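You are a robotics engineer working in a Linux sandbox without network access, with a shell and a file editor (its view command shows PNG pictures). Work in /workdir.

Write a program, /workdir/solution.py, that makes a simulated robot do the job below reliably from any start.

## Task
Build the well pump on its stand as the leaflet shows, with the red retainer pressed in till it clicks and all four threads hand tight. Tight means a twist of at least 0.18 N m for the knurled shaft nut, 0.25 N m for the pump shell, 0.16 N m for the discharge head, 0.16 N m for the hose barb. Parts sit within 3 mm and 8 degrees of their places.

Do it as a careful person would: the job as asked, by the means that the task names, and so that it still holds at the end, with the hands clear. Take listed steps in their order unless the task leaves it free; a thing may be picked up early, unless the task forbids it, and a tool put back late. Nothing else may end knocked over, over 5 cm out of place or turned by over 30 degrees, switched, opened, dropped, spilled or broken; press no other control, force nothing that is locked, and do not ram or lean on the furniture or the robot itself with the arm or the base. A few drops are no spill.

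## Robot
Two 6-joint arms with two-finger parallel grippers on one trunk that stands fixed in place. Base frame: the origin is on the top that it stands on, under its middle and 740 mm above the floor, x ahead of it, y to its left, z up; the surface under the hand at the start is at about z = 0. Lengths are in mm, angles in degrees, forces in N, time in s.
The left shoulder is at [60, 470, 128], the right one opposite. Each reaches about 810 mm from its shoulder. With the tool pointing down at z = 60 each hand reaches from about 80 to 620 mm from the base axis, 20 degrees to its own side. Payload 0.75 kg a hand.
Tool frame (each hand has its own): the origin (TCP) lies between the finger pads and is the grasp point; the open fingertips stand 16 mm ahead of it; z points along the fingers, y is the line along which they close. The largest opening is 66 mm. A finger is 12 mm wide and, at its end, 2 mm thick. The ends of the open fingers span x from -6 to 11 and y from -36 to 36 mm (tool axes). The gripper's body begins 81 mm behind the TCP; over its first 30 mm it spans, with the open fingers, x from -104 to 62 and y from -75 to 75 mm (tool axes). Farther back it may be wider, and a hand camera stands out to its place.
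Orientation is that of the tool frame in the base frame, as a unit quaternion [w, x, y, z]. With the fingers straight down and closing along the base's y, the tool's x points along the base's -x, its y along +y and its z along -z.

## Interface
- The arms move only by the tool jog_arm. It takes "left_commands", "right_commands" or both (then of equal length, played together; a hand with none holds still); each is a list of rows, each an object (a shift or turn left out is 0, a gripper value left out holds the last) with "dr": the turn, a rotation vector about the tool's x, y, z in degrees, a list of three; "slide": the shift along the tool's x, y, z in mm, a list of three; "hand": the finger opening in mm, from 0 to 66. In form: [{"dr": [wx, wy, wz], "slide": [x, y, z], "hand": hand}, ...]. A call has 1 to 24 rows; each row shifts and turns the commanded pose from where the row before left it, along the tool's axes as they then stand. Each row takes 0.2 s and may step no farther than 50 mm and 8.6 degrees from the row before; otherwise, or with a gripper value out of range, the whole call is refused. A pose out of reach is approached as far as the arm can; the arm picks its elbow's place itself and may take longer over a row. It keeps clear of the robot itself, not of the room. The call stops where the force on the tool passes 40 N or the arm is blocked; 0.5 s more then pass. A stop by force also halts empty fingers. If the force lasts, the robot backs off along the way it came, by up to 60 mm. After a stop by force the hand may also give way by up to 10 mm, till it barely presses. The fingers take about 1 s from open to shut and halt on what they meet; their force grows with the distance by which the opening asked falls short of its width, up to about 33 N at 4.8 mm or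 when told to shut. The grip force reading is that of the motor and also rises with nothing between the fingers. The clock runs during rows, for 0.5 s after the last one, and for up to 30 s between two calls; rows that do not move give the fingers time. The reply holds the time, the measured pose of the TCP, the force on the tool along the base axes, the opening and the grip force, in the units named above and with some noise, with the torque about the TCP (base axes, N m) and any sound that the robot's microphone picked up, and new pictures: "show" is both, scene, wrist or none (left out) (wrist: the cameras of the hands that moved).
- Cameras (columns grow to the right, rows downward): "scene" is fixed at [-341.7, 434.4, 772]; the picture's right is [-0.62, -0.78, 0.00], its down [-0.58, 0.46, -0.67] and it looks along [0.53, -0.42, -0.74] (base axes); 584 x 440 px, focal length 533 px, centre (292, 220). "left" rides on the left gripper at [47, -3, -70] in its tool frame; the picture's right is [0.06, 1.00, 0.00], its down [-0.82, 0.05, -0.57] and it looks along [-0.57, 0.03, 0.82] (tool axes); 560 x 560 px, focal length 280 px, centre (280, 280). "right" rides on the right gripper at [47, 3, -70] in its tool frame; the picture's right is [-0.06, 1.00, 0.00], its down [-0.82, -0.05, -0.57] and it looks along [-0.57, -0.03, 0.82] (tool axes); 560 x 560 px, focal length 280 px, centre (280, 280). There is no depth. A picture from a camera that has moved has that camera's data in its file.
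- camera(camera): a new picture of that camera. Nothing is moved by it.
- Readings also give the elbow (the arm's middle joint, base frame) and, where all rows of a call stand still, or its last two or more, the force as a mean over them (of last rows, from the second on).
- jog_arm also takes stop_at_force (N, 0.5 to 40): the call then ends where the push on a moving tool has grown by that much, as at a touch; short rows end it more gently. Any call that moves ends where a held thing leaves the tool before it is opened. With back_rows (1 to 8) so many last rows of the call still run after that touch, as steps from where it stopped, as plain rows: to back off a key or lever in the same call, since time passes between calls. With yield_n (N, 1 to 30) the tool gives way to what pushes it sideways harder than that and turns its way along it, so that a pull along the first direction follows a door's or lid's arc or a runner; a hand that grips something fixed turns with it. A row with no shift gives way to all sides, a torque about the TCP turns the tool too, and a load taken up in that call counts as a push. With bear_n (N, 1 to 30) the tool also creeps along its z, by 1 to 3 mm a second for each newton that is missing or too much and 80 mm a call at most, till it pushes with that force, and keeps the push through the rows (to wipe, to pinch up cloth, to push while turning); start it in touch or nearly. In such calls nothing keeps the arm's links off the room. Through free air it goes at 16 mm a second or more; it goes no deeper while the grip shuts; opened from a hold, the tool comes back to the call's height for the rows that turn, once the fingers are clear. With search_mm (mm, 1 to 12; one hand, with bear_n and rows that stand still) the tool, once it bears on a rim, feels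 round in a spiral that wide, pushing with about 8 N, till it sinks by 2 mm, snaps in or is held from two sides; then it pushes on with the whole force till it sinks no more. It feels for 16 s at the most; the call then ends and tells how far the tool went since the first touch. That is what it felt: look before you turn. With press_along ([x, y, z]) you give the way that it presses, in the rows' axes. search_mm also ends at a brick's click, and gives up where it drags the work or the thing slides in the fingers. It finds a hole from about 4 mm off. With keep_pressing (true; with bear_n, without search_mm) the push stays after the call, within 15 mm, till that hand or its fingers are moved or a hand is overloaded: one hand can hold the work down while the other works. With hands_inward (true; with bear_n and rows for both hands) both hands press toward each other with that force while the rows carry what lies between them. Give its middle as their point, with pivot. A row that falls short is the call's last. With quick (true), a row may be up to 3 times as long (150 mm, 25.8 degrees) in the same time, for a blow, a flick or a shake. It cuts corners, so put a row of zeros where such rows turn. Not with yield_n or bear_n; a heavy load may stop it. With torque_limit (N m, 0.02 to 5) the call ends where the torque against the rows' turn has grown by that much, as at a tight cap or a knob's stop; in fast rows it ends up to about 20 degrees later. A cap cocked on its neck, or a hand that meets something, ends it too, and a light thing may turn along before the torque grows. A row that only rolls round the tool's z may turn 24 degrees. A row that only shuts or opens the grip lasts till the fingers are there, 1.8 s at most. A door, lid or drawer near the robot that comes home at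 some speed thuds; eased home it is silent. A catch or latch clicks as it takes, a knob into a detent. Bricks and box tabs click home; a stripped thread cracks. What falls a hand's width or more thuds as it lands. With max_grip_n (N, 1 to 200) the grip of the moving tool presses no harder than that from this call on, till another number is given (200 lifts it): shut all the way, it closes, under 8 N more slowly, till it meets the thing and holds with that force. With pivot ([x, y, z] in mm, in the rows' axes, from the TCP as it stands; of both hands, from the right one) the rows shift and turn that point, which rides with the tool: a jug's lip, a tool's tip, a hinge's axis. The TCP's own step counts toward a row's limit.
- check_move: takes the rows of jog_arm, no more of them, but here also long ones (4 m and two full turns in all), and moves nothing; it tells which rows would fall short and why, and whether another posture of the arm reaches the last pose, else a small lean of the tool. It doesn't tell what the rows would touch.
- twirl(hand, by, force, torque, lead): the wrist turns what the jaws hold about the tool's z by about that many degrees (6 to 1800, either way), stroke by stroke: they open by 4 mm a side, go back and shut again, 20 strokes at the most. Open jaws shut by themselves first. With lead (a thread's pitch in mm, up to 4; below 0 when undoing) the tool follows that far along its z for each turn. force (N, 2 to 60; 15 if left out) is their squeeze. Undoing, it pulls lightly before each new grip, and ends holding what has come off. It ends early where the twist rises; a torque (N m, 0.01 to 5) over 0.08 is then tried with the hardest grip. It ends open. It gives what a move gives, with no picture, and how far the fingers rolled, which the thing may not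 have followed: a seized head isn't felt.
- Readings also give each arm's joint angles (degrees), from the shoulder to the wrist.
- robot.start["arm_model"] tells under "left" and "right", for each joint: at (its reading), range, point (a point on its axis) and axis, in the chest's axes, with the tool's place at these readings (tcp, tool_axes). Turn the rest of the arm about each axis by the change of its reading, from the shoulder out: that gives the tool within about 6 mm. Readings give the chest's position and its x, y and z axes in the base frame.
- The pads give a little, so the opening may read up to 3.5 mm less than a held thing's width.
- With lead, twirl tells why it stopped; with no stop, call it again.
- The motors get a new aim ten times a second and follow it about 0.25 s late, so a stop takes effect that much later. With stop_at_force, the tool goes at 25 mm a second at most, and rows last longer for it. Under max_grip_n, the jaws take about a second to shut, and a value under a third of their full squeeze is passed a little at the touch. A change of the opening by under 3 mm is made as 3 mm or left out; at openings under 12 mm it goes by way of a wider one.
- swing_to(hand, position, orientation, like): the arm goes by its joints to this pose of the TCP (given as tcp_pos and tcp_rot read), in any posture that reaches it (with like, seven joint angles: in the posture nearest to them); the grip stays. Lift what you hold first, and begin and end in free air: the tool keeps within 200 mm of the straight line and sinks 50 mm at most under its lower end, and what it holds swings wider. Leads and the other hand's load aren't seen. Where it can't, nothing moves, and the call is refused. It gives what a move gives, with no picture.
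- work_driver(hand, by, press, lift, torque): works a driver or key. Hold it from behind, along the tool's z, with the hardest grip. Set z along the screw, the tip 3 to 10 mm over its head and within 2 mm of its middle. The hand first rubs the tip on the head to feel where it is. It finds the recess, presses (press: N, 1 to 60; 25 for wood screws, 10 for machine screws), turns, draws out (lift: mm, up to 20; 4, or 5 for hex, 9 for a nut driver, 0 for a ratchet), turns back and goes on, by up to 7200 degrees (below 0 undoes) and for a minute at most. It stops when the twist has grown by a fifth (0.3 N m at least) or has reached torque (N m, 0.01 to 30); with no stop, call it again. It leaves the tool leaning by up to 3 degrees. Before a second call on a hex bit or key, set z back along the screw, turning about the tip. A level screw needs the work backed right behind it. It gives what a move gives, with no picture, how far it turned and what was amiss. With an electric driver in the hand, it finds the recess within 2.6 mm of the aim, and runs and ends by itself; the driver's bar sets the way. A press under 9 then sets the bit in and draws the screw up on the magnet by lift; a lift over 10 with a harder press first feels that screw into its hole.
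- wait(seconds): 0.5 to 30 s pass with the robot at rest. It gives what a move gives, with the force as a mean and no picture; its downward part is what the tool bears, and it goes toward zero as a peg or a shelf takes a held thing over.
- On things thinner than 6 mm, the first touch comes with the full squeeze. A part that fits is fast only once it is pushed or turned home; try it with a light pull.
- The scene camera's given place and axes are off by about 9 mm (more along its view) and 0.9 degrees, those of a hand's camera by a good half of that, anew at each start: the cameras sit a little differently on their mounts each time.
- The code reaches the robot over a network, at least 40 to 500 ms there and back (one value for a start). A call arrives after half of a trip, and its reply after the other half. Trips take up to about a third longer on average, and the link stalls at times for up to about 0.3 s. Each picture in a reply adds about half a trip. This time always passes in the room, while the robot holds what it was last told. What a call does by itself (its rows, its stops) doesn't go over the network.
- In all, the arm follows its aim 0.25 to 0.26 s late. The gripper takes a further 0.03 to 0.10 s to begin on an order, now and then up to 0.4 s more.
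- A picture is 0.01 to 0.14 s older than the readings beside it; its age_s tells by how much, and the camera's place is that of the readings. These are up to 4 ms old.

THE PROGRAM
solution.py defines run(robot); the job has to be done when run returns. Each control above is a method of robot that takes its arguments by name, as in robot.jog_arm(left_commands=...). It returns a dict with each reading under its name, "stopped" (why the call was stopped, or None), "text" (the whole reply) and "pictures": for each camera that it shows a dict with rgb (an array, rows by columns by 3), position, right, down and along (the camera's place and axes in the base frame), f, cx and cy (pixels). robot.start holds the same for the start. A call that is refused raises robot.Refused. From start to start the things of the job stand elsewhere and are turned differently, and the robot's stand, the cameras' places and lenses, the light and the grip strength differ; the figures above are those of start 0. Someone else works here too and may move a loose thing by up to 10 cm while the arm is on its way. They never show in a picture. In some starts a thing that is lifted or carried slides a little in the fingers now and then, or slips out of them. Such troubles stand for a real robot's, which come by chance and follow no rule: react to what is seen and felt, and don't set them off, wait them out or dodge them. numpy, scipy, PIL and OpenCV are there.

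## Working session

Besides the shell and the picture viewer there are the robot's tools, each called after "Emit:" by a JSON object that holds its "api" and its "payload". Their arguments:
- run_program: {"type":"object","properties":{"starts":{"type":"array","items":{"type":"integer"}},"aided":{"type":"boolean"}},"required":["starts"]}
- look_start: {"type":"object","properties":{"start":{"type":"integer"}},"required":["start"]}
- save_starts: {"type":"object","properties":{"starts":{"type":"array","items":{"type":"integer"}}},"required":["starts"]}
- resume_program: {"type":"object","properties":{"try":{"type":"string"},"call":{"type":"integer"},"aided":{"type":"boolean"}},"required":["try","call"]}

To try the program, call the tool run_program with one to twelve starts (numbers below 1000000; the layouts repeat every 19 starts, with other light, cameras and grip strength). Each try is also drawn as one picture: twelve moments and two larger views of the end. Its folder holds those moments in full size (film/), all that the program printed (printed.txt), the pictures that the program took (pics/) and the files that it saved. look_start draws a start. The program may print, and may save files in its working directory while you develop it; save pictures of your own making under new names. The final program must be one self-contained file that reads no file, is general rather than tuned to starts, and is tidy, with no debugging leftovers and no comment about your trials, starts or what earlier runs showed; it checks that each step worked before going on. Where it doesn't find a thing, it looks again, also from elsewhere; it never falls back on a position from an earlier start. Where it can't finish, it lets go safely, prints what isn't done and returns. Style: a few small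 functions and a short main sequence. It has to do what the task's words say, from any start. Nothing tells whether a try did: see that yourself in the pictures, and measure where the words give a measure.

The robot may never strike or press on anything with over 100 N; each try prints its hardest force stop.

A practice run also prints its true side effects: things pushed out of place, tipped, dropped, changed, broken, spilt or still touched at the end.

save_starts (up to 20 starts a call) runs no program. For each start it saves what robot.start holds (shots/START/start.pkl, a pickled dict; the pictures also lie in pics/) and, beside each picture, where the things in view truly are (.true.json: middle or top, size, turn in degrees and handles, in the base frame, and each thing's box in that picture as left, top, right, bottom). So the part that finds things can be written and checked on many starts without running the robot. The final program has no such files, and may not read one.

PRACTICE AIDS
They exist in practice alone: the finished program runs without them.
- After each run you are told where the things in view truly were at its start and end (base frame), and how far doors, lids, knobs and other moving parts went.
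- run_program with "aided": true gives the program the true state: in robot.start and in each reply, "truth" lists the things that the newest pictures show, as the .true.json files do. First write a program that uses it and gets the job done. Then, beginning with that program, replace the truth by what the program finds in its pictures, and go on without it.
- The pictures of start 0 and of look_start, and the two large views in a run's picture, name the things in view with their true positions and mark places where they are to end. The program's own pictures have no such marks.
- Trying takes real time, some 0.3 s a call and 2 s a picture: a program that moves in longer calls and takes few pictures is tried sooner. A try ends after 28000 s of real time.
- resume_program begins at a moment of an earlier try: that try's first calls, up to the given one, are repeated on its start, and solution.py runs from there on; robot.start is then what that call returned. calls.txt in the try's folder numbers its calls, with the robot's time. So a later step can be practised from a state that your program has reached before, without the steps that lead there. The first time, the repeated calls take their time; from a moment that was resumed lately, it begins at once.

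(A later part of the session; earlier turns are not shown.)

```bash
cd /workdir && cat src/a_head.py src/b_arm.py
```

```text
"""Builds the well pump on its stand.

Each arm first calibrates itself from its own pictures. Every part is then found and measured by fitting its
outline to the hand camera's pictures, picked, measured again in the fingers, and brought onto the pump's axis.
Lengths are in mm, angles in degrees; a pose is a 4 x 4 matrix in the base frame.
"""
import cv2
import numpy as np
from scipy.spatial.transform import Rotation

X, Y, Z = np.eye(3)


class Trouble(Exception):
    """A step did not work."""


# ---------------------------------------------------------------- poses

def turn(vector):
    """The pose that turns by a rotation vector."""
    T = np.eye(4)
    T[:3, :3] = cv2.Rodrigues(np.radians(np.asarray(vector, float)))[0]
    return T


def shift(vector):
    T = np.eye(4)
    T[:3, 3] = vector
    return T


def pose(position, axes):
    T = shift(position)
    T[:3, :3] = Rotation.from_matrix(axes).as_matrix()
    return T


def inverse(T):
    return np.linalg.inv(T)


def apply(T, points):
    return np.asarray(points, float) @ T[:3, :3].T + T[:3, 3]


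def turn_of(T):
    return Rotation.from_matrix(T[:3, :3]).as_rotvec(degrees=True)


def gap(A, B):
    """The shift and the turn, along the base axes, that lead from pose A to pose B."""
    return np.r_[B[:3, 3] - A[:3, 3], turn_of(B @ inverse(A))]


def nudged(T, step):
    """T shifted and turned about its own origin, along the base axes."""
    return shift(T[:3, 3] + step[:3]) @ turn(step[3:]) @ shift(-T[:3, 3]) @ T


def tool(position, yaw, pitch=0.0):
    """The tool pointing down, its camera facing the way of yaw, the fingers swung that way by pitch."""
    return shift(position) @ turn(Z * yaw) @ turn(Y * (180 - pitch))


def wrap(angle, period=360.0):
    return (angle + period / 2) % period - period / 2


def length(vector):
    return np.linalg.norm(vector, axis=-1)


def tilt_of(T):
    return np.degrees(np.arccos(np.clip(T[2, 2], -1, 1)))


def yaw_of(vector):
    return np.degrees(np.arctan2(vector[1], vector[0]))


# ---------------------------------------------------------------- arms

STICTION = np.array([0.26, 0.39, 0.46, 0.14, 0.14, 0.3])   # how far each joint trails its command
FULL_OPEN = 66.0


class Arm:
    """One arm. Its true joint angles are the read ones plus offsets that calibrate() finds."""

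    def __init__(self, robot, side):
        self.robot, self.side = robot, side
        self.sign = 1 if side == 'left' else -1
        model = robot.start['arm_model'][side]
        points = np.array(model['point'] + [model['tcp']]) + robot.start['chest position'][2] * Z
        self.shoulder = points[1]
        self.links = length(np.diff(points[[1, 3, 5, 7]], axis=0))
        self.offsets, self.mount_error = np.zeros(6), np.eye(4)
        self.angles, self.lag = np.zeros(6), np.zeros(6)
        self.load = None    # the part in the fingers, its pose in the tool frame
        self.read(robot.start)
        self.command = self.angles - self.sag(self.angles)

    def chain(self, angles):
        """The poses of the elbow, the wrist and the tool."""
        upper, fore, hand = (shift(Z * link) for link in self.links)
        elbow = shift(self.shoulder) @ turn(Z * angles[0]) @ turn(Y * angles[1]) @ upper
        wrist = elbow @ turn(Y * angles[2]) @ fore
        return elbow, wrist, wrist @ turn(Z * angles[3]) @ turn(Y * angles[4]) @ turn(Z * angles[5]) @ hand

    def forward(self, angles):
        return self.chain(angles)[2]

    def solve(self, T, near=None):
        """The joint angles for a tool pose, elbow up; beyond reach the arm is stretched."""
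        upper, fore, hand = self.links
        wrist = T[:3, 3] - hand * T[:3, 2] - self.shoulder
        span = min(length(wrist), upper + fore - 0.01)
        bend = np.arccos((span ** 2 - upper ** 2 - fore ** 2) / (2 * upper * fore))
        lean = np.arctan2(length(wrist[:2]), wrist[2]) - np.arctan2(fore * np.sin(bend), upper + fore * np.cos(bend))
        arm = np.r_[yaw_of(wrist), np.degrees([lean, bend])]
        R = (turn(Z * arm[0]) @ turn(Y * (arm[1] + arm[2]))).T @ T
        angles = np.r_[arm, yaw_of(R[:, 2]), tilt_of(R), yaw_of([-R[2, 0], R[2, 1]])]
        if near is not None:
            angles[5] = near[5] + wrap(angles[5] - near[5])
        return angles

    @staticmethod
    def sag(angles):
        """How far the shoulder and the elbow give way under the arm's weight."""
        upper, fore = np.sin(np.radians([angles[1], angles[1] + angles[2]]))
        return np.array([0, 0.75 * upper + 0.55 * fore, 0.65 * fore, 0, 0, 0])

    def read(self, reply):
        w, x, y, z = reply[self.side + '_tcp_rot']
        read = pose(reply[self.side + '_tcp_pos'], Rotation.from_quat([x, y, z, w]).as_matrix())
        self.angles = self.solve(read, self.angles)
        self.width = reply[self.side + '_width']
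        self.reply = reply

    @property
    def posture(self):
        return self.angles + self.offsets

    @property
    def pose(self):
        return self.forward(self.posture)

    @property
    def aim(self):
        """Where the tool would come to rest if nothing held it back."""
        return self.forward(self.command + self.sag(self.command) - self.lag + self.offsets)

    def rows(self, path):
        """The rows for a path of true joint angles, each joint led ahead by what it trails."""
        rows = []
        for angles in path:
            wanted = angles - self.offsets - self.sag(angles - self.offsets)
            step = wanted - (self.command - self.lag)
            moving = abs(step) > 0.04
            self.lag = np.where(moving, STICTION * np.sign(step), self.lag)
            command = np.where(moving, wanted + self.lag, self.command)
            move = inverse(self.forward(self.command)) @ self.forward(command)
            rows.append({'slide': move[:3, 3].round(3).tolist(), 'dr': turn_of(move).round(4).tolist()})
            self.command = command
        return rows

    def jog(self, rows, touching=False, look=False, **options):
        """Plays rows. Returns False if they were cut short."""
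        for first in range(0, len(rows), 24):
            show = 'wrist' if look and first + 24 >= len(rows) else 'none'
            reply = self.robot.jog_arm(**{self.side + '_commands': rows[first:first + 24]}, show=show, **options)
            self.read(reply)
            cut = bool(reply['stopped']) or 'out of reach' in reply['text']
            if cut:
                dbg('CUT', self.side, [l for l in reply['text'].split('\n') if 'stopped' in l or 'reach' in l])  #DBG
                self.command, self.lag = self.angles, np.zeros(6)
                return False
        if not touching:
            self.command = self.angles - self.sag(self.angles) + self.lag
        return True

    def line(self, *poses, step=30.0):
        """Joint angles along straight lines through the poses."""
        path, start = [self.command + self.sag(self.command) - self.lag + self.offsets], self.aim
        for end in poses:
            way = gap(start, end)
            count = int(np.ceil(max(length(way[:3]) / step, length(way[3:]) / 6, 0.01)))
            for k in range(count):
                path.append(self.solve(nudged(start, way * (k + 1) / count), path[-1]))
            start = end
        return path[1:]

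    def sweep(self, end, start=None, fine=1):
        """Joint angles on the direct way to other joint angles."""
        start = self.posture if start is None else start
        probes = [self.forward(angles) for angles in np.linspace(start, end, 9)]
        steps = np.array([gap(a, b) for a, b in zip(probes, probes[1:])])
        count = int(np.ceil(8 * fine * max(length(steps[:, :3]).max() / 38, length(steps[:, 3:]).max() / 7, 0.01)))
        return list(np.linspace(start, end, count + 1)[1:])

    def follow(self, path, hand=None, rest=1, **options):
        rows = self.rows(path) + [{'slide': [0, 0, 0]}] * rest
        if hand is not None:
            rows[0] = dict(rows[0], hand=float(hand))
        return self.jog(rows, **options)

    def go(self, *poses, step=30.0, **options):
        return self.follow(self.line(*poses, step=step), **options)

    def swing(self, T, **options):
        return self.follow(self.sweep(self.solve(T)), **options)

    def trim(self, T, point=(0, 0, 0), tolerance=0.5, tries=6):
        """Brings a point of the tool over where it is at T, by the wrist, whose joints stick least."""
        for _ in range(tries):
            error = (apply(T, point) - apply(self.pose, point))[:2]
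            dbg('trim', error, gap(self.pose, T)[2:])  #DBG
            if length(error) < tolerance:
                return
            J = np.array([apply(self.forward(self.posture + d), point) - apply(self.pose, point)
                          for d in np.eye(6)[3:5]]).T[:2]
            step = np.linalg.solve(J.T @ J + 0.3 * np.eye(2), J.T @ error)
            self.follow([self.posture + np.r_[0, 0, 0, step, -step[0] * np.cos(np.radians(self.angles[4]))]])

    def grip(self, opening, **options):
        return self.jog([{'hand': float(opening)}, {'slide': [0, 0, 0]}], **options)

    def shot(self):
        """The joint angles, the opening and the hand camera's picture of this moment."""
        if self.side not in self.reply.get('pictures', {}):
            self.reply = dict(self.reply, pictures=self.robot.camera(camera=self.side)['pictures'])
        return self.angles, self.width, self.reply['pictures'][self.side]

    def look(self):
        return View(self, *self.shot())
```

```bash
cd /workdir && cat src/c_view.py src/d_calib.py
```

```text
# ---------------------------------------------------------------- seeing

FAINT = 0.03    # the change of log colour per pixel at an edge that just counts


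def camera_of(picture):
    return pose(picture['position'], np.array([picture['right'], picture['down'], picture['along']]).T)


def finger_corners(width, side):
    """The corners of one finger in the tool frame."""
    return np.array([[3 + along * (5 + 0.3 * back), side * (width / 2 + 0.08 * back + out * 0.2 * back), 15.5 - back]
                     for back in (0, 72) for along in (-1, 1) for out in (0, 1)])


class View:
    """A hand camera's picture with the camera's true pose."""

    def __init__(self, arm, angles, width, picture):
        self.tool = arm.forward(angles + arm.offsets)
        self.camera = self.tool @ arm.mount_error @ inverse(arm.forward(angles)) @ camera_of(picture)
        self.eye, self.f = self.camera[:3, 3], picture['f']
        self.centre = np.array([picture['cx'], picture['cy']]) - 0.5
        self.rgb = picture['rgb']  #DBG
        red, green, blue = np.log(cv2.GaussianBlur(picture['rgb'].astype(np.float32), (0, 0), 0.7) + 40).transpose(2, 0, 1)
        self.colour = np.dstack([(red + green + blue) / 3, 2 * (red - green), 2 * (green - blue)])
        right, down = (cv2.Sobel(self.colour, -1, *order, ksize=1, scale=0.5) for order in ((1, 0), (0, 1)))
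        doubled = np.dstack([(right ** 2 - down ** 2).sum(2), 2 * (right * down).sum(2)])
        strength = np.sqrt(length(doubled))[..., None] + 1e-6
        self.edges = doubled / strength     # as long as the edge is strong, at twice the angle of its normal
        self.soft_edges = cv2.GaussianBlur(self.edges / (strength + FAINT), (0, 0), 1.2)
        self.clear = np.pad(np.ones(np.subtract(red.shape, 8), np.float32), 4)
        for side in (-1, 1):
            self.cover(apply(self.tool, finger_corners(width, side)))

    def cover(self, points):
        """Leaves out what lies behind a thing with these corners."""
        hull = cv2.convexHull(self.project(points).round().astype(np.int32))
        cv2.fillConvexPoly(self.clear, hull, 0)
        cv2.polylines(self.clear, [hull], True, 0, 7)

    def project(self, points):
        local = (points - self.eye) @ self.camera[:3, :3]
        return local[..., :2] / np.maximum(local[..., 2:], 1) * self.f + self.centre


def sample(image, pixels, kind=cv2.INTER_LINEAR):
    flat = np.clip(pixels, -9, 9999).astype(np.float32).reshape(-1, pixels.shape[-2], 2)
    return cv2.remap(image, flat, None, kind).reshape(pixels.shape[:-1] + image.shape[2:])


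def edge_across(edges, normals):
    """How strongly the picture changes along the normals, and not across them."""
    x, y = normals[..., 0], normals[..., 1]
    return edges[..., 0] * (x * x - y * y) + edges[..., 1] * (2 * x * y)


def circle(radius, height, count):
    angles = np.arange(count) * 2 * np.pi / count
    return np.c_[radius * np.cos(angles), radius * np.sin(angles), np.full(count, height)]


def segments(starts, ends, count):
    """Points on straight edges, each with its edge's direction."""
    ways = np.asarray(ends, float) - starts
    shares = (np.arange(count) + 1)[:, None, None] / (count + 1)
    return np.c_[(starts + shares * ways).reshape(-1, 3), np.tile(ways / length(ways)[:, None], (count, 1))]


def polygon(corners, count):
    return segments(corners, np.roll(corners, -1, axis=0), count)


class Wire:
    """A shape of nothing but edges."""

    def __init__(self, marks):
        self.marks = marks

    def outline(self, eye):
        return self.marks[:, :3], self.marks[:, 3:]


class Shape:
    """A solid of revolution about z, from closed profiles of (radius, height), with straight edges if it has any.

    Cores hide what lies behind them, but show no edges of their own.
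    """

    def __init__(self, profiles, edges=np.zeros((0, 6)), cores=()):
        self.profiles = [np.array(profile, float) for profile in profiles]
        corners = np.vstack(self.profiles)
        self.radius, self.height = corners.max(0)
        self.solid = np.zeros((int(4 * self.height) + 9, int(4 * self.radius) + 5), np.uint8)
        for profile in self.profiles + [np.array(core) for core in cores]:
            cv2.fillPoly(self.solid, [(4 * profile + (0, 4)).round().astype(np.int32)], 1)
        self.hull = np.vstack([circle(self.solid[int(4 * z) + 4].nonzero()[0].max() / 4, z, 14)
                               for z in np.linspace(corners[:, 1].min() + 0.5, self.height - 0.5, int(self.height / 7) + 3)])
        self.solid = cv2.erode(self.solid, np.ones((3, 3), np.uint8))
        rings = np.vstack([circle(r, z, int(14 + 1.6 * r)) for r, z in np.unique(corners, axis=0) if r > 0])
        self.marks = np.vstack([np.c_[rings, np.cross(Z, rings) / length(rings[:, :2])[:, None]], edges])
        self.walls = np.array([(a[0], z) for profile in self.profiles for a, b in zip(profile, profile[1:])
                               if a[0] == b[0] > 0 and b[1] > a[1] for z in np.arange(a[1] + 1.5, b[1] - 1, 2)])

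    def outline(self, eye):
        """The points of the edges and the contour that an eye at this place sees, with their directions."""
        radius, height = self.walls.T
        half = np.arccos(np.minimum(radius / (length(eye[:2]) + 1e-9), 1))
        contour = [np.c_[radius * np.cos(a), radius * np.sin(a), height, np.tile(Z, (len(a), 1))][half > 0.1]
                   for a in (np.arctan2(eye[1], eye[0]) + half, np.arctan2(eye[1], eye[0]) - half)]
        marks = np.vstack([self.marks] + contour)
        sight = (eye - marks[:, :3]) / length(eye - marks[:, :3])[:, None]
        probes = marks[:, None, :3] + sight[:, None] * np.geomspace(1, 2 * self.radius + self.height, 70)[:, None]
        hidden = sample(self.solid, 4 * np.stack([length(probes[..., :2]), probes[..., 2] + 1], -1)).any(1)
        return marks[~hidden, :3], marks[~hidden, 3:]


def sightings(shape, T, views):
    """For each view that shows the shape at T: its edge points from T's origin, and their normals in the picture."""
    for view in views:
        points, directions = shape.outline(apply(inverse(T), view.eye))
        points, directions = points @ T[:3, :3].T, directions @ T[:3, :3].T
        pixels = view.project(points + T[:3, 3])
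        along = view.project(points + T[:3, 3] + 0.1 * directions) - pixels
        seen = sample(view.clear, pixels[None])[0] > 0.9
        if seen.sum() > 12:
            yield view, points[seen], (along[:, ::-1] * (1, -1) / (length(along)[:, None] + 1e-9))[seen]


def search(shape, T, views, spread, rounds=5, count=400):
    """The pose round about T at which the shape's edges lie best on those of the pictures."""
    chance = np.random.default_rng(0)
    for stage in range(rounds):
        seen = list(sightings(shape, T, views))
        if not seen:
            break
        middle = np.vstack([points for _, points, _ in seen]).mean(0)
        steps = chance.uniform(-1, 1, (count // (1 + stage), 6)) * spread * 0.55 ** stage
        steps[0] = 0
        turns = Rotation.from_rotvec(steps[:, 3:], degrees=True).as_matrix()
        steps[:, :3] += middle - turns @ middle
        score = 0
        for view, points, normals in seen:
            some = slice(0, None, 1 + len(points) // 90)
            pixels = view.project(points[some] @ turns.transpose(0, 2, 1) + (T[:3, 3] + steps[:, :3])[:, None])
            score += edge_across(sample(view.soft_edges, pixels), normals[some]).sum(1) * some.step
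        T = nudged(T, steps[score.argmax()])
    return T


def refine(shape, T, views, spread):
    """Draws the shape's edges onto the nearest ones of the pictures; spread tells how far T may be off.

    Returns the pose and the share of the edges that were found.
    """
    start, support = T, 0.0
    for reach in (3.0, 2.0, 1.5, 1.2, 1.0):
        offsets = np.linspace(-2, 2, 21) * reach
        normal = np.diag(np.maximum(spread, 1e-3) ** -2.0)
        pull, found = -normal @ gap(start, T), []
        for view, points, normals in sightings(shape, T, views):
            pixels = view.project(points + T[:3, 3])
            probes = pixels[:, None] + offsets[:, None] * normals[:, None]
            edge = edge_across(sample(view.edges, probes, cv2.INTER_CUBIC), normals[:, None])
            peaks = np.pad((edge[:, 1:-1] >= edge[:, :-2]) & (edge[:, 1:-1] > edge[:, 2:]), ((0, 0), (1, 1)))
            rank = peaks * np.tanh(edge / FAINT) / (1 + (offsets / reach) ** 2) ** 2
            best = np.clip(rank.argmax(1), 1, 19)
            low, top, high = (edge[np.arange(len(best)), best + k] for k in (-1, 0, 1))
            miss = offsets[best] + 0.1 * reach * np.clip((high - low) / np.maximum(2 * top - low - high, 1e-6), -1, 1)
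            weight = np.maximum(rank.max(1), 0) / (2 * reach) ** 2
            moves = np.concatenate([np.broadcast_to(np.eye(3)[:, None], (3, len(points), 3)),
                                    np.cross(np.eye(3)[:, None], points) * np.pi / 180])
            J = ((view.project(points + T[:3, 3] + 0.01 * moves) - pixels) * normals).sum(-1).T * 100
            normal, pull = normal + J.T @ (J * weight[:, None]), pull + J.T @ (weight * miss)
            found.append(rank.max(1))
        if found:
            T, support = nudged(T, np.linalg.solve(normal, pull)), np.concatenate(found).mean()
    return T, support

# ---------------------------------------------------------------- calibration

def feature_matches(pictures):
    """Points seen twice: the two pictures' numbers and the two lines of sight in the camera's axes."""
    sift = cv2.SIFT_create(1500, contrastThreshold=0.02, enable_precise_upscale=True)
    found, matches = [], []
    for i, picture in enumerate(pictures):
        points, looks = sift.detectAndCompute(cv2.cvtColor(picture['rgb'], cv2.COLOR_RGB2GRAY), None)
        pixels = np.array([p.pt for p in points]) + 0.5 - (picture['cx'], picture['cy'])
        rays = np.c_[pixels / picture['f'], np.ones(len(points))]
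        for j, (other_rays, other_looks) in enumerate(found):
            for best, second in cv2.BFMatcher().knnMatch(looks, other_looks, k=2):
                a, b = rays[best.queryIdx], other_rays[best.trainIdx]
                if best.distance < 0.7 * second.distance and length(a - b) > 0.015:
                    matches.append([i, j, *a, *b])
        found.append((rays, looks))
    matches = np.array(matches)
    return matches[:, 0].astype(int), matches[:, 1].astype(int), matches[:, 2:5], matches[:, 5:]


def camera_shift(arm, shots):
    """How far the camera sits from its given place, by where it sees the open fingers."""
    angles, width, picture = shots[0]
    backdrop = np.percentile([shot[2]['rgb'] for shot in shots], 75, axis=0)
    view = View(arm, angles, width, dict(picture, rgb=backdrop))
    view.clear[:] = 1
    fingers = Wire(np.vstack([segments(c[[0, 0, 2]], [c[2], 0.6 * c[0] + 0.4 * c[4], 0.8 * c[2] + 0.1 * (c[6] + c[7])], 15)
                              for c in (finger_corners(FULL_OPEN, side) for side in (-1, 1))]))
    T = search(fingers, view.tool, [view], [20, 20, 20, 0, 0, 0], rounds=6, count=20000)
    T, support = refine(fingers, T, [view], [5, 5, 5, 0, 0, 0])
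    dbg('fingers', support)  #DBG
    return (inverse(T) @ view.tool @ arm.mount_error)[:3, 3]


def calibrate(arm, shots, matches):
    """Finds the joint offsets and the camera's true mount under which matched lines of sight meet."""
    first, second, rays_a, rays_b = matches
    mounts = [inverse(arm.forward(angles)) @ camera_of(picture) for angles, _, picture in shots]

    def misses(values):
        error = nudged(np.eye(4), values[6:])
        cameras = np.array([arm.forward(angles + values[:6]) @ error @ mount
                            for (angles, _, _), mount in zip(shots, mounts)])
        a = np.einsum('nij,nj->ni', cameras[first, :3, :3], rays_a)
        b = np.einsum('nij,nj->ni', cameras[second, :3, :3], rays_b)
        base = cameras[first, :3, 3] - cameras[second, :3, 3]
        line_a = np.einsum('nji,nj->ni', cameras[first, :3, :2], np.cross(base, b))
        line_b = np.einsum('nji,nj->ni', cameras[second, :3, :2], np.cross(base, a))
        return shots[0][2]['f'] * (np.cross(base, b) * a).sum(1) / np.hypot(length(line_a), length(line_b) + 1e-6)

    likely = np.r_[np.zeros(6), camera_shift(arm, shots), np.zeros(3)]
    spread = np.array([0.01, 0.4, 0.4, 2, 2, 2, 0.3, 0.3, 0.3, 0.5, 0.5, 0.5])
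    pairs = first * len(shots) + second
    share = np.minimum(1, 40 / np.bincount(pairs)[pairs])
    values = likely.copy()
    for scale in np.geomspace(12, 0.7, 25):
        miss = misses(values)
        J = np.array([(misses(values + d) - miss) * 1e3 for d in np.eye(12) * 1e-3]).T
        weight = share / (2 * scale * (1 + (miss / scale) ** 2)) ** 2
        normal = J.T @ (J * weight[:, None]) + np.diag(spread ** -2.0)
        values -= np.linalg.solve(normal, J.T @ (weight * miss) + (values - likely) / spread ** 2)
    arm.offsets, arm.mount_error = values[:6], nudged(np.eye(4), values[6:])
    dbg('calib', arm.side, values, len(miss), (abs(miss) < 1).sum(), np.median(abs(miss)[abs(miss) < 2]))  #DBG
    return (abs(miss) < 1).sum() > 150



def find_heading(arm, shots):
    """Finds the offset of the first joint, which only the trunk's foot can tell."""
    views = best_views([View(arm, *shot) for shot in shots], 40 * Z)
    T, support = refine(TRUNK, search(TRUNK, np.eye(4), views, [25, 3, 2, 0, 0, 0], count=1500), views, [2, 2, 2, 0, 0, 0])
    dbg('trunk', T[:3, 3], support)  #DBG
    arm.offsets[0] += yaw_of(-arm.shoulder) - yaw_of(T[:3, 3] - arm.shoulder)
    return support > 0.3


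def triangulated(views, matches):
    """The places of the matched points."""
    first, second, *rays = matches
    cameras = np.array([view.camera for view in views])
    a, b = (np.einsum('nij,nj->ni', cameras[k, :3, :3], ray / length(ray)[:, None]) for k, ray in zip(matches, rays))
    base, across = cameras[second, :3, 3] - cameras[first, :3, 3], np.cross(a, b)
    depth = (np.cross(base, b) * across).sum(1) / length(across) ** 2
    met = (abs((base * across).sum(1)) < 1.5 * length(across)) & (length(across) > 0.1) & (depth > 0)
    return (cameras[first, :3, 3] + depth[:, None] * a)[met]
```

```bash
cd /workdir && cat src/e_parts.py src/f_find.py src/g_plan.py src/h_bench.py src/z_dev.py
```

```text
# ---------------------------------------------------------------- the parts

def tube(bore, radius, top, foot=0):
    return [(bore, foot), (radius, foot), (radius, top), (bore, top)]


def hexagon(flats, height):
    return circle(flats / 3 ** 0.5, height, 6)


class Kind:
    """A kind of part: its shape, how it looks from above, and where it is gripped.

    top is a ring on its upper side (inner radius, outer radius, height), colour that ring's against the table's;
    waist is the diameter and the height at which the fingers take it.
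    """

    def __init__(self, name, profiles, top, colour, waist):
        self.name, self.shape, self.top, self.colour, self.waist = name, Shape(profiles), top, colour, waist


SCREEN = Kind('inlet screen', [tube(25, 28, 26)], (24, 29, 26), (0.25, -0.22, -0.35), (56, 18))
IMPELLER = Kind('impeller', [tube(13, 20, 8), tube(6.4, 9.4, 20, 2)], (12, 20, 8), (0.3, -0.2, -0.23), (19, 15.5))
DIFFUSER = Kind('diffuser', [[(22, 0), (24.5, 0), (24.5, 20), (21.7, 20), (21.7, 22.7), (10, 22.7), (10, 18.5), (22, 18.5)]],
                (8, 24, 22), (-0.43, -0.24, -0.41), (49, 10))
SLEEVE = Kind('bearing sleeve', [tube(4.4, 9.3, 12)], (0, 9, 12), (-0.5, -0.22, -0.39), (19, 8))
NUT = Kind('shaft nut', [tube(4.3, 14, 12)], (4, 14, 12), (0.1, 0.0, 0.5), (28, 8))
SHELL = Kind('pump shell', [tube(25.3, 28, 156)], (24, 29, 156), (0.35, -0.27, -0.39), (56, 130))
HEAD = Kind('discharge head', [[(9, 0), (28, 0), (28, 28), (20, 28), (20, 42), (15.7, 42), (15.7, 24), (9, 24)]],
            (9, 28, 30), (-0.25, -0.52, -0.85), (56, 18))
POPPET = Kind('valve poppet', [[(0, 0), (7, 0), (7, 10), (14, 10), (14, 13), (6, 14), (6, 42), (0, 42)]],
              (0, 14, 13), (0.3, -0.23, -0.33), (12, 35))
RETAINER = Kind('retainer', [[(6.3, 0), (15.5, 0), (15.5, 5), (18, 5), (18, 15), (6.3, 15)]],
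                (6, 18, 15), (0.0, 0.85, -0.3), (36, 11))
BARB = Kind('hose barb', [[(8.6, 0), (25, 0), (25, 24.5), (23.2, 27), (12, 27), (12, 58.5), (8.6, 58.5)]],
            (9, 25, 27), (-0.2, 0.16, 0.58), (50, 14))
STAND = Kind('stand', [[(0, 10), (28.5, 10), (28.5, 15), (24.5, 15), (24.5, 55), (21.7, 55), (21.7, 57.7), (9.5, 57.7),
                        (9.5, 59), (0, 59)], tube(0, 4, 186, 158)], (30, 62, 10), (-0.17, -0.8, -0.44), None)
PLATE = np.array([[60, 60, 10], [-60, 60, 10], [-60, -60, 10], [60, -60, 10]])
SHAFT_TOP = 186
TRUNK = Shape([[(0, 0), (50.3, 0), (50.3, 46.5), (46, 51.5), (0, 51.5)]], cores=[tube(0, 38, 51.5, 40)])


class Part:
    def __init__(self, kind, pose):
        self.kind, self.pose = kind, pose

    def hull(self):
        return apply(self.pose, self.kind.shape.hull)


def pump_shape(built):
    """The stand with the parts (kind, height) on it. Its x axis points at the label and at a corner of the shaft."""
    profiles = STAND.shape.profiles + [profile + (0, z) for kind, z in built for profile in kind.shape.profiles]
    edges = np.vstack([polygon(PLATE, 40), segments(hexagon(11.8, 60), hexagon(11.8, 153), 25)])
    return Shape(profiles, edges, cores=[tube(0, 5.9, 158, 58)])

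# ---------------------------------------------------------------- finding things

CELL = 2.0
TABLE = np.stack(np.meshgrid(np.arange(-110, 380, CELL), np.arange(-460, 460, CELL), 0.0, indexing='ij'), -1)[:, :, 0]
FOUND = 0.42    # the share of its edges from which a thing counts as found


def colours_at(views, points):
    """Each view's colours at the points, and how much it counts there: most from above."""
    colours, weights = [], []
    for view in views:
        pixels, sight = view.project(points), view.eye - points
        colours.append(sample(view.colour, pixels))
        weights.append(sample(view.clear, pixels) * np.maximum(sight[..., 2] / length(sight) - 0.45, 0) ** 2)
    return np.array(colours), np.array(weights)


def table_colour(views):
    colours, weights = colours_at(views, TABLE[35:195:4, 50:-50:4])
    return np.median(colours[weights > 0.02], axis=0)


def likeness(colours, colour):
    """Above 0 where colours, taken against the table's, are nearer to this colour than to the table's."""
    scale = np.array([0.5, 1, 1])
    return np.clip((length(colours * scale) - 1.3 * length((colours - colour) * scale)) / length(colour * scale), -0.3, 1)


def likely_places(kind, views, table, taken, count):
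    """The places on the table, outside the taken circles, that look most like a part of this kind."""
    inner, outer, height = kind.top
    colours, weights = colours_at(views, TABLE + Z * (height + 6))
    like = (likeness(colours - table, kind.colour) * weights).sum(0) / (weights.sum(0) + 0.02)
    radius = length(np.dstack(np.mgrid[-45:46, -45:46])) * CELL
    ring, around = (radius >= inner) & (radius <= outer), (radius > outer + 6) & (radius < outer + 16)
    score = cv2.filter2D(like, -1, 1.3 * ring / ring.sum() - around / around.sum())
    for place, reach in taken:
        score[length(TABLE[..., :2] - place[:2]) < reach + 0.5 * outer] = -1
    for _ in range(count):
        place = TABLE.reshape(-1, 3)[score.argmax()]
        if score.max() > 0.25:
            yield place
        score[length(TABLE - place) < outer + 12] = -1


def best_views(views, point, count=5):
    """The views that show a point unhidden and from nearest."""
    shown = [view for view in views if sample(view.clear, view.project(point + circle(12, 0, 8))[None]).mean() > 0.7]
    return sorted(shown, key=lambda view: length(view.eye - point))[:count]


def locate(kind, T, views, play=6.0, lean=28.0):
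    """Fits a part that stands or leans about at T. Returns its pose and the share of its edges that were found."""
    views = best_views(views, apply(T, Z * kind.top[2]))
    fits = []
    for tilt, count in ((0, 500), (lean, 3000)):
        found = search(kind.shape, T, views, [play, play, 5, tilt, tilt, 0], count=count)
        fits.append(refine(kind.shape, found, views, [2, 2, 2, tilt / 4, tilt / 4, 0]))
    return max(fits, key=lambda fit: fit[1] + 0.03 * (tilt_of(fit[0]) < 0.1))


def turned_to_socket(T, views):
    """An impeller's pose, turned so that its x axis points at a corner of its hexagonal hole."""
    socket = Wire(polygon(hexagon(12.1, 20), 10))
    poses = [T @ turn(Z * angle) for angle in range(0, 60, 10)]
    return max((refine(socket, each, views, [0.3, 0.3, 0.1, 0.1, 0.1, 5]) for each in poses), key=lambda fit: fit[1])[0]


def locate_stand(shape, place, views):
    """Fits the stand about at a place. Returns its pose and the share of its edges that were found."""
    views = best_views(views, place + 40 * Z, 6)
    plate = Wire(polygon(PLATE, 30))
    poses = [search(plate, shift(place) @ turn(Z * yaw), views, [15, 15, 2, 0, 0, 15], count=3000) for yaw in (0, 30, 60)]
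    T = max((refine(plate, each, views, [2, 2, 1, 0, 0, 2]) for each in poses), key=lambda fit: fit[1])[0]

    def lettering(side):
        colours, weights = colours_at(views, apply(side, np.mgrid[42:53, -28:29, 10:11][..., 0].T))
        weights = weights * (colours[..., 1] < 0.15)
        return (colours[..., 0] * weights).sum() / (weights.sum() + 1e-9) + (colours[..., 1] * weights).sum() / (weights.sum() + 1e-9)

    sides = [T @ turn(Z * angle) for angle in range(0, 360, 90)]
    dbg('label', np.array([lettering(side) for side in sides]))  #DBG
    return refine(shape, max(sides, key=lettering), views, [2, 2, 2, 0, 0, 1])


def leaflet_surface(points):
    """Points all over the leaflet, which is the plane behind the parts that holds most of the given points."""
    points = points[(abs(points - (420, 0, 205)) < (190, 400, 195)).all(1)]
    a, b, c = points[np.random.default_rng(0).integers(len(points), size=(3, 300))]
    normals = np.cross(b - a, c - a)
    near = abs(points @ normals.T - (a * normals).sum(1)) < 4 * length(normals)
    points = points[near[:, near.sum(0).argmax()]]
    plane = np.linalg.lstsq(np.c_[np.ones(len(points)), points[:, 1:]], points[:, 0], rcond=None)[0]
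    low, high = np.percentile(points[:, 1], [0.5, 99.5])
    y, z = (grid.ravel() for grid in np.mgrid[low - 30:high + 30:22j, 0:280:15j])
    return np.c_[plane[0] + plane[1] * y + plane[2] * z, y, z]

# ---------------------------------------------------------------- room to move

GRIPPER = np.array([[[-30, -80, -115], [30, 80, -76]], [[25, -14, -125], [62, 14, -68]],
                    [[-110, -32, -150], [-30, 32, -84]], [[-42, -45, -240], [42, 45, -115]]])    # boxes, tool frame
GRIPPER_CORNERS = np.array([[box[i, 0], box[j, 1], box[k, 2]] for box in GRIPPER for i, j, k in np.ndindex(2, 2, 2)])
PADS = np.array([3, 0, 11.0])    # where the fingers hold a thing, tool frame
WALL = 498    # the left elbow meets a wall beyond this y


def grip_on(kind, yaw, pitch):
    """The tool's pose in the frame of the part that it holds."""
    return tool(Z * kind.waist[1], yaw, pitch) @ shift(-PADS)


def slack(arm, angles):
    """How many degrees a posture is from a joint's end, the wrist's dead point, full stretch and the wall."""
    elbow = arm.chain(angles)[0]
    return min(168 - abs(angles[[0, 3, 5]]).max(), 75 - angles[1], angles[2] - 14, 158 - angles[2],
               angles[4] - 14, 120 - angles[4], (WALL - elbow[1, 3]) / 5)


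def room(arm, angles, opening, points, load=None):
    """How far the arm and its load keep from the points and the table, beyond what each of its parts needs."""
    elbow, wrist, T = arm.chain(angles)
    local = apply(inverse(T), points)
    local = local[length(local + 80 * Z) < 260]
    body = np.maximum(GRIPPER[:, 0] - local[:, None], local[:, None] - GRIPPER[:, 1]).max(2)
    back, aside = 15.5 - local[:, 2], abs(local[:, 1]) - opening / 2
    fingers = np.max([abs(local[:, 0] - 3) - 5 - 0.3 * back, -aside, aside - 2 - 0.42 * back, -back, back - 92], axis=0)
    forearm = apply(inverse(wrist), points)
    forearm[:, 2] -= np.clip(forearm[:, 2], -arm.links[1], 0)
    gaps = [body.min(initial=99) - 6, fingers.min(initial=99) - 2, length(forearm).min() - 48,
            apply(T, GRIPPER_CORNERS)[:, 2].min() - 16]
    if load:
        shape, held = load.kind.shape, apply(inverse(load.pose), local)
        gaps.append(np.max([length(held[:, :2]) - shape.radius, -held[:, 2], held[:, 2] - shape.height], axis=0).min(initial=99))
    return min(gaps)


def route(arm, goal, points):
    """A way from where the arm is to a posture, clear of the points: the direct one, or one by way of others."""
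    start, chance = arm.posture, np.random.default_rng(0)
    tips = np.vstack([PADS + 5 * Z] + ([arm.load.hull()] if arm.load else []))

    def clear(angles):
        return min(room(arm, angles, arm.width, points, arm.load), apply(arm.forward(angles), tips)[:, 2].min() - 8)

    ends = [(arm.forward(angles), clear(angles)) for angles in (start, goal)]
    least = min(slack(arm, start), slack(arm, goal), 0) - 0.5

    def passable(angles):
        away = [length(gap(end, arm.forward(angles))) for end, _ in ends]
        needed = min(22, *(there - 2 + 0.15 * far for (_, there), far in zip(ends, away)))
        return slack(arm, angles) >= least and clear(angles) >= needed

    for attempt in range(400):
        stops = [start]
        for share in np.sort(chance.uniform(0, 1, min(attempt, 1 + attempt % 2))):
            step = np.r_[chance.normal(0, 0.4, 2), chance.uniform(0, 1), 0, 0, 0] * min(40 + 4 * attempt, 260)
            between = start + share * (goal - start)
            stops.append(arm.solve(nudged(arm.forward(between), step), between))
        legs = list(zip(stops, stops[1:] + [goal]))
        if all(passable(angles) for angles in stops[1:]):
            if all(passable(angles) for a, b in legs for angles in arm.sweep(b, a, fine=2)):
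                dbg('route', attempt)  #DBG
                return [angles for a, b in legs for angles in arm.sweep(b, a) + [b]][:-1]
    raise Trouble('no free way for the %s arm' % arm.side)


def awkwardness(arm, poses, opening, points, load=None):
    """What it costs to stand in each of these poses; infinite where the arm cannot."""
    cost = 0
    for T in poses:
        angles = arm.solve(T)
        free = slack(arm, angles)
        space = room(arm, angles, opening, points, load) if free > 0 else -1
        if space < 0:
            return np.inf
        cost = max(cost, 12 / (2 + space) + 20 / (3 + free) + (abs(angles[3]) + abs(angles[5])) / 200)
    return cost

# ---------------------------------------------------------------- the bench

# Views over the left half of the table (x, y, z, yaw, pitch); the right arm takes them mirrored.
TOUR = [(200, 240, 250, 0, -10), (60, 185, 240, 0, -10), (110, 180, 222, -60, 0), (130, 180, 222, -135, -5),
        (170, 130, 215, -115, 35), (190, 110, 215, -75, 20), (200, 120, 215, -35, 35), (220, 160, 215, 10, 10),
        (180, 70, 225, -75, 35), (170, 230, 240, -45, -15)]
KIT = {'left': [DIFFUSER] * 5 + [IMPELLER] * 5 + [NUT, SLEEVE], 'right': [HEAD, RETAINER, BARB, POPPET, SHELL, SCREEN]}


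class Bench:
    """What is known of the table: the loose parts, the stand, what is built on it, and the fixed things."""

    def __init__(self, robot):
        self.left, self.right = Arm(robot, 'left'), Arm(robot, 'right')
        self.parts, self.built, self.pump = [], [], pump_shape([])
        self.fixed = np.vstack([circle(r, z, 24) for r, z in ((50, 8), (50, 28), (50, 47), (45, 68), (33, 88), (33, 108))]
                               + [circle(24, z, 10) - X * 0.3 * (z - 110) for z in range(125, 480, 20)]
                               + [circle(r, z, 30) + arm.shoulder * (1, 1, 0) for arm in (self.left, self.right)
                                  for r, z in ((98, 15), (70, 45), (65, 75), (60, 110), (55, 145))])

    def obstacles(self, arm, without=None):
        """Points on everything that this arm has to keep clear of."""
        plate = np.mgrid[-60:61:20, -60:61:20, 10:11].reshape(3, -1).T
        return np.vstack([self.fixed, apply(arm.stand, np.vstack([self.pump.hull, plate]))]
                         + [part.hull() for part in self.parts if part is not without])

    def taken(self, arm):
        """The circles on the table where no further part can be."""
        return ([(np.zeros(3), 52), (self.left.shoulder, 90), (self.right.shoulder, 90), (arm.stand[:3, 3], 30)]
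                + [(apply(part.pose, Z * z), part.kind.shape.radius) for part in self.parts
                   for z in np.arange(10, part.kind.shape.height, 30)])

    def travel(self, arm, T, **options):
        return arm.follow(route(arm, arm.solve(T), self.obstacles(arm)), **options)

    def park(self, arm):
        self.travel(arm, tool([200, 260 * arm.sign, 250], -30 * arm.sign))


def find_parts(bench, arm, kinds, views):
    """Adds the parts of these kinds that the views show to the bench. Returns the kinds still missing."""
    missing = list(kinds)
    for kind in dict.fromkeys(kinds):
        for place in likely_places(kind, views, arm.table, bench.taken(arm), missing.count(kind) + 4):
            T, support = locate(kind, shift(place + 6 * Z), views)
            dbg('found' if support > FOUND else 'not', kind.name, T[:3, 3], tilt_of(T), support)  #DBG
            if support > FOUND:
                bench.parts.append(Part(kind, T))
                missing.remove(kind)
            if kind not in missing:
                break
    return missing


def survey(bench, arm):
    """Looks over the arm's half of the table, calibrates the arm, and finds the stand and the parts there."""
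    shots = []
    for x, y, z, yaw, pitch in TOUR:
        arm.swing(tool([x, y * arm.sign, z], yaw * arm.sign, pitch), rest=2, look=True)
        shots.append(arm.shot())
    matches = feature_matches([picture for _, _, picture in shots])
    if not (calibrate(arm, shots, matches) and find_heading(arm, shots)):
        raise Trouble('the %s arm could not be calibrated' % arm.side)
    keep('calib', arm.side, arm.offsets, arm.mount_error)  #DBG
    views = [View(arm, *shot) for shot in shots]
    arm.table = table_colour(views)
    place = next(likely_places(STAND, views, arm.table, [], 1))
    arm.stand, support = locate_stand(bench.pump, place, views)
    dbg('stand', arm.stand[:3, 3], yaw_of(arm.stand[:, 0]), support)  #DBG
    bench.fixed = np.vstack([bench.fixed, leaflet_surface(triangulated(views, matches))])
    return find_parts(bench, arm, KIT[arm.side], views)

import pickle, traceback, time
np.set_printoptions(precision=2, suppress=True, linewidth=220)
class Log:
    def __init__(s, robot):
        s._r = robot; s.start = robot.start; s.Refused = robot.Refused; s.calls = [('start', {}, robot.start)]
    def __getattr__(s, n):
        f = getattr(s._r, n)
        def g(**k):
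            r = f(**k); s.calls.append((n, k, r)); return r
        return g
_LOG = {'robot': None, 'lines': [], 'data': []}
def dbg(*a):
    r = _LOG['robot']
    head = '' if r is None else '%d %.0fs ' % (len(r.calls) - 1, next(c[2]['time'] for c in r.calls[::-1] if 'time' in c[2]))
    line = head + ' '.join(('%.2f' % x if isinstance(x, (float, np.floating)) else ' '.join(str(x).split())) for x in a)
    if r is None:
        if _LOG.get('echo', True): print(line)
    else: _LOG['lines'].append(line)
def keep(*a):
    r = _LOG['robot']
    if r is not None: _LOG['data'].append((len(r.calls) - 1,) + a)
def logged(main):
    def run(robot):
        robot = _LOG['robot'] = Log(robot); _LOG['lines'].clear(); _LOG['data'].clear()
        try: main(robot)
        except Exception:
            dbg(traceback.format_exc()); print(traceback.format_exc()[-600:])
        finally:
            open('dbg.txt', 'w').write('\n'.join(_LOG['lines']) + '\n')
            pickle.dump(robot.calls, open('log.pkl', 'wb')); pickle.dump(_LOG['data'], open('data.pkl', 'wb'))
    return run
```

```bash
cd /workdir && cat dv.py t1.py build.py e1.py; cat mont.py | head -30
```

```text
"""offline helpers"""
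import pickle,sys,json,glob,re
import lib
from lib import *
class FakeRobot:
    def __init__(s,start): s.start=start
def load(run):
    L=pickle.load(open(run+'/log.pkl','rb'));D=pickle.load(open(run+'/data.pkl','rb'))
    arms={s:Arm(FakeRobot(L[0][2]),s) for s in('left','right')}
    for d in D:
        if d[1]=='calib': arms[d[2]].offsets,arms[d[2]].mount_error=d[3],d[4]
    return L,D,arms
class Lazy:
    def __init__(s,*a): s.a=a
    def __call__(s): return View(*s.a)
def shots(L,arm,lo=1,hi=1e9):
    out={};arm.angles=np.zeros(6)
    for i,(n,k,r) in enumerate(L):
        if arm.side+'_tcp_pos' in r: arm.read(r)
        if lo<=i<=hi and arm.side in r.get('pictures',{}): out[i]=Lazy(arm,arm.angles.copy(),arm.width,r['pictures'][arm.side])
    return out
def truth(s):
    T={}
    for f in glob.glob(f'shots/{s}/pics/*.true.json'):
        for t in json.load(open(f))['things']: T[(t['name'],tuple(t['centre']))]=t
    return list(T.values())
def crop(view,shape,T,size=300,draw=True,pad=1.3,others=()):
    c=apply(T,[0,0,shape.height/2]);u=view.project(c);R=np.hypot(shape.radius,shape.height/2)*pad*view.f/max(((c-view.eye)@view.camera[:3,2]),30)
    s=size/2/R;M=np.array([[-s,0,size/2+s*u[0]],[0,-s,size/2+s*u[1]]])
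    im=cv2.warpAffine(view.rgb,M,(size,size),flags=cv2.INTER_CUBIC)[...,::-1].copy()
    if draw:
        for sh,TT,col in ((shape,T,(0,255,0)),)+tuple(others):
          for v,p,n in sightings(sh,TT,[view]):
            for q in v.project(p+TT[:3,3])@M[:,:2].T+M[:,2]: cv2.circle(im,tuple((q*16).round().astype(int)),10,col,-1,cv2.LINE_AA,4)
    return im
def label(im,t): cv2.putText(im,t,(3,14),0,.45,(0,0,0),3);cv2.putText(im,t,(3,14),0,.45,(255,255,255),1);return im
def tile(ims,cols,out='tmp/m.png'):
    h=max(i.shape[0] for i in ims);w=max(i.shape[1] for i in ims);W=np.zeros((h*((len(ims)+cols-1)//cols),w*cols,3),np.uint8)
    for j,i in enumerate(ims): W[h*(j//cols):h*(j//cols)+i.shape[0],w*(j%cols):w*(j%cols)+i.shape[1]]=i
    cv2.imwrite(out,W)
def plane(v,o,a,b,ra,rb,s,grid=10):
    A,B=np.meshgrid(np.arange(ra[0],ra[1],1/s),np.arange(rb[1],rb[0],-1/s))
    uv=v.project(np.array(o)+A[...,None]*a+B[...,None]*b).astype(np.float32)
    im=cv2.remap(v.rgb,uv[...,0],uv[...,1],cv2.INTER_CUBIC)[...,::-1].copy()
    if grid:
        for g in range(-500,500,grid):
            if ra[0]<g<ra[1]: x=int(round((g-ra[0])*s));im[::4,x]=(0,255,0);cv2.putText(im,str(g),(x-8,10),0,.35,(0,255,255))
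            if rb[0]<g<rb[1]: y=int(round((rb[1]-g)*s));im[y,::4]=(0,255,0);cv2.putText(im,str(g),(0,y+3),0,.35,(0,255,255))
    return im
def sideview(v,T,r,z0,z1,s,grid=5):
    d=v.eye-T[:3,3];a=np.cross(T[:3,2],d);a/=length(a);return plane(v,T[:3,3],a,T[:3,2],(-r,r),(z0,z1),s,grid)
from dv import *
import time
for s in map(int,sys.argv[1:]):
    L,D,A=load(f'runs/006_start{s}');b=Bench(FakeRobot(L[0][2]));lib._LOG['echo']=True
    t=[t for t in truth(s) if t['name']=='pump stand'][0];print('TRUE',t['centre'],wrap(t['yaw']-90))
    for arm in (b.right,b.left):
        S=iter([x.a[1:] for x in shots(L,A[arm.side]).values()]);arm.swing=lambda *a,**k:0;arm.shot=lambda:next(S)
        print('missing',[k.name for k in survey(b,arm)])
    for arm in (b.right,b.left): del arm.swing,arm.shot
    pickle.dump(b,open(f'tmp/bench{s}.pkl','wb'))
import sys,glob,re
def source(extra=None,final=False):
    s=''.join(open(f).read() for f in sorted(glob.glob('/workdir/src/[a-y]_*.py')))
    if final: return ''.join(l for l in s.splitlines(True) if not l.rstrip().endswith('#DBG'))
    s+=open('/workdir/src/z_dev.py').read()
    if extra: s+='\n'+open(extra).read()
    return s
if __name__=='__main__':
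    a=sys.argv[1] if len(sys.argv)>1 else None
    s=source(final=True) if a=='final' else source(a)+'\nrun = logged(run)\n'
    compile(s,'solution.py','exec');open('/workdir/solution.py','w').write(s);open('/workdir/lib.py','w').write(source())
TOUR = [(200, 240, 250, 0, -10), (60, 210, 250, 0, -10), (110, 200, 225, -60, 0), (130, 190, 225, -135, -5), (170, 130, 215, -115, 35), (190, 110, 215, -75, 20), (180, 150, 215, -35, 40), (210, 170, 215, 10, 10), (170, 110, 225, -75, 40), (170, 220, 240, -45, -15)]
def run(robot):
    arms = [Arm(robot, 'left'), Arm(robot, 'right')]
    for arm in arms:
        dbg(arm.links, arm.shoulder, arm.angles, robot.start[arm.side + '_joint angles'])
        arm.go(shift([-20, 0, 25]) @ arm.pose, tool([200, 260 * arm.sign, 250], 0, 0))
    for arm in arms[::-1]:
        shots = []
        for x, y, z, yaw, pitch in TOUR:
            T = tool([x, y * arm.sign, z], yaw * arm.sign, pitch)
            arm.swing(T, rest=2, look=True); shots.append((arm.angles, arm.picture()))
            dbg(gap(arm.pose, T), arm.angles, arm.chain(arm.angles)[0][:3, 3])
        calibrate(arm, shots); keep('calib', arm.side, arm.offsets, arm.mount_error)
        for k in range(3):
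            T = tool([150 + 20 * k, arm.sign * 80, 235], -arm.sign * (50 + 20 * k), 15)
            arm.swing(T); arm.trim(T, 0.3, 4); dbg('end', gap(arm.pose, T))
        arm.swing(tool([200, 260 * arm.sign, 250], -30 * arm.sign, 0))
import sys
from PIL import Image
def mont(files,out,cols=3,scale=1.0,rot=False,crop=None):
    ims=[Image.open(f).convert('RGB') for f in files]
    if crop: ims=[i.crop(crop) for i in ims]
    if rot: ims=[i.rotate(180) for i in ims]
    ims=[i.resize((int(i.width*scale),int(i.height*scale)),Image.LANCZOS) for i in ims]
    w=max(i.width for i in ims);h=max(i.height for i in ims)
    W=Image.new('RGB',(w*cols,h*((len(ims)+cols-1)//cols)))
    for j,im in enumerate(ims): W.paste(im,(w*(j%cols),h*(j//cols)))
    W.save(out)
if __name__=='__main__':
    import argparse
    p=argparse.ArgumentParser();p.add_argument('files',nargs='+');p.add_argument('-o',default='tmp/m.png');p.add_argument('-c',type=int,default=3);p.add_argument('-s',type=float,default=1);p.add_argument('-r',action='store_true');p.add_argument('-x',type=int,nargs=4)
    a=p.parse_args();mont(a.files,a.o,a.c,a.s,a.r,a.x)
```

View /workdir/start0/pics/000_scene.png

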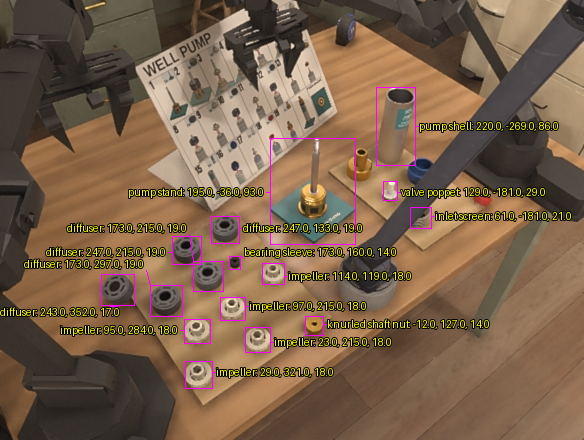

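```bash
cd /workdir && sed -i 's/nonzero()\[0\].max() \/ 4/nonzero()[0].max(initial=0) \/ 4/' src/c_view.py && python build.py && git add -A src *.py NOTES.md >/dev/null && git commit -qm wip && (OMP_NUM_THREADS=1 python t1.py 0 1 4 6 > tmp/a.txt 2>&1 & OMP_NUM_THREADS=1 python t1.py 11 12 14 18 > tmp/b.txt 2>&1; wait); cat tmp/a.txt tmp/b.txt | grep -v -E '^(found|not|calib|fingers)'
```

```text
bash: git: command not found
```

```bash
cd /workdir && (OMP_NUM_THREADS=1 python t1.py 0 1 4 6 > tmp/a.txt 2>&1 & OMP_NUM_THREADS=1 python t1.py 11 12 14 18 > tmp/b.txt 2>&1; wait); cat tmp/a.txt tmp/b.txt | grep -v -E '^(found|not|calib|fingers)'
```

```text
TRUE [195.0, -36.0, 93.0] -172.0
trunk [-5.21 -1.54 -0.46] 0.39
label [4.33 4.4 4.9 4.34]
stand [194.74 -38.95 -1. ] -172.70 0.53
missing []
trunk [3.3 0.53 0.87] 0.44
label [4.59 4.59 5.09 4.64]
stand [195.79 -34.83 1.8 ] -172.00 0.58
missing []
TRUE [156.0, -13.0, 93.0] 64.0
trunk [ 0.82 -0.25 -0.43] 0.45
label [4.98 4.47 4.53 4.47]
stand [156.23 -12.55 0.5 ] 64.49 0.59
missing ['pump shell']
trunk [-4.76 0.3 2.05] 0.45
label [5.19 4.88 4.91 4.77]
stand [156.61 -10.79 3.1 ] 65.12 0.54
missing []
TRUE [210.0, -36.0, 93.0] -71.0
trunk [ 3.39 2.14 -0.77] 0.46
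label [4.42 4.38 4.42 4.92]
stand [210.8 -31.91 1.22] -69.75 0.50
missing []
trunk [-3.7 -2.02 -1.16] 0.47
label [4.44 4.41 4.37 5.01]
stand [211.35 -37.75 0.61] -70.54 0.63
missing []
TRUE [200.0, -13.0, 93.0] -173.0
trunk [ 5.58 -3.55 4.83] 0.40
label [4.42 4.38 4.98 4.43]
stand [200.46 -17.68 2.65] -173.40 0.50
missing ['pump shell']
trunk [-3.89 -1.5 -1.59] 0.53
label [4.69 4.65 5.11 4.73]
stand [201.72 -11.39 1.62] -172.17 0.61
missing []
TRUE [197.0, -15.0, 93.0] 147.0
trunk [-15.07 0.37 -1.17] 0.38
label [4.58 5.13 4.57 4.53]
stand [196.33 -13.17 -1.96] 146.38 0.51
missing ['pump shell']
trunk [-9.73 -0.75 -0.61] 0.42
label [4.56 4.94 4.52 4.57]
stand [197.63 -13.67 0.87] 148.14 0.46
missing []
TRUE [184.0, -22.0, 93.0] 7.0
trunk [-2.32 1.21 -0.15] 0.44
label [5.02 4.43 4.44 4.44]
stand [184.19 -23.59 1.51] 6.00 0.53
missing ['pump shell']
trunk [11.7 -1.47 -1.06] 0.49
label [5.09 4.64 4.61 5.06]
stand [183.67 -25.37 1.05] 5.80 0.58
missing []
TRUE [142.0, -13.0, 93.0] 172.0
trunk [-12.51 2.29 -1.84] 0.42
label [4.55 5.06 4.46 4.43]
stand [142.11 -12.01 -0.72] 170.51 0.55
missing ['hose barb']
trunk [-13.21 -1.43 -0.16] 0.45
label [4.65 4.72 5.2 4.7 ]
stand [141.69 -14.73 1.04] 172.50 0.51
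missing []
TRUE [138.0, -25.0, 93.0] -25.0
trunk [-3.78 0.57 -0.03] 0.44
label [4.39 4.43 4.42 4.93]
stand [138.22 -23.85 0.17] -25.12 0.52
missing ['pump shell']
trunk [-4.27 -2.92 -0.45] 0.51
label [4.56 4.67 4.7 5.02]
stand [139.2 -25.37 1.47] -23.88 0.56
missing []
```

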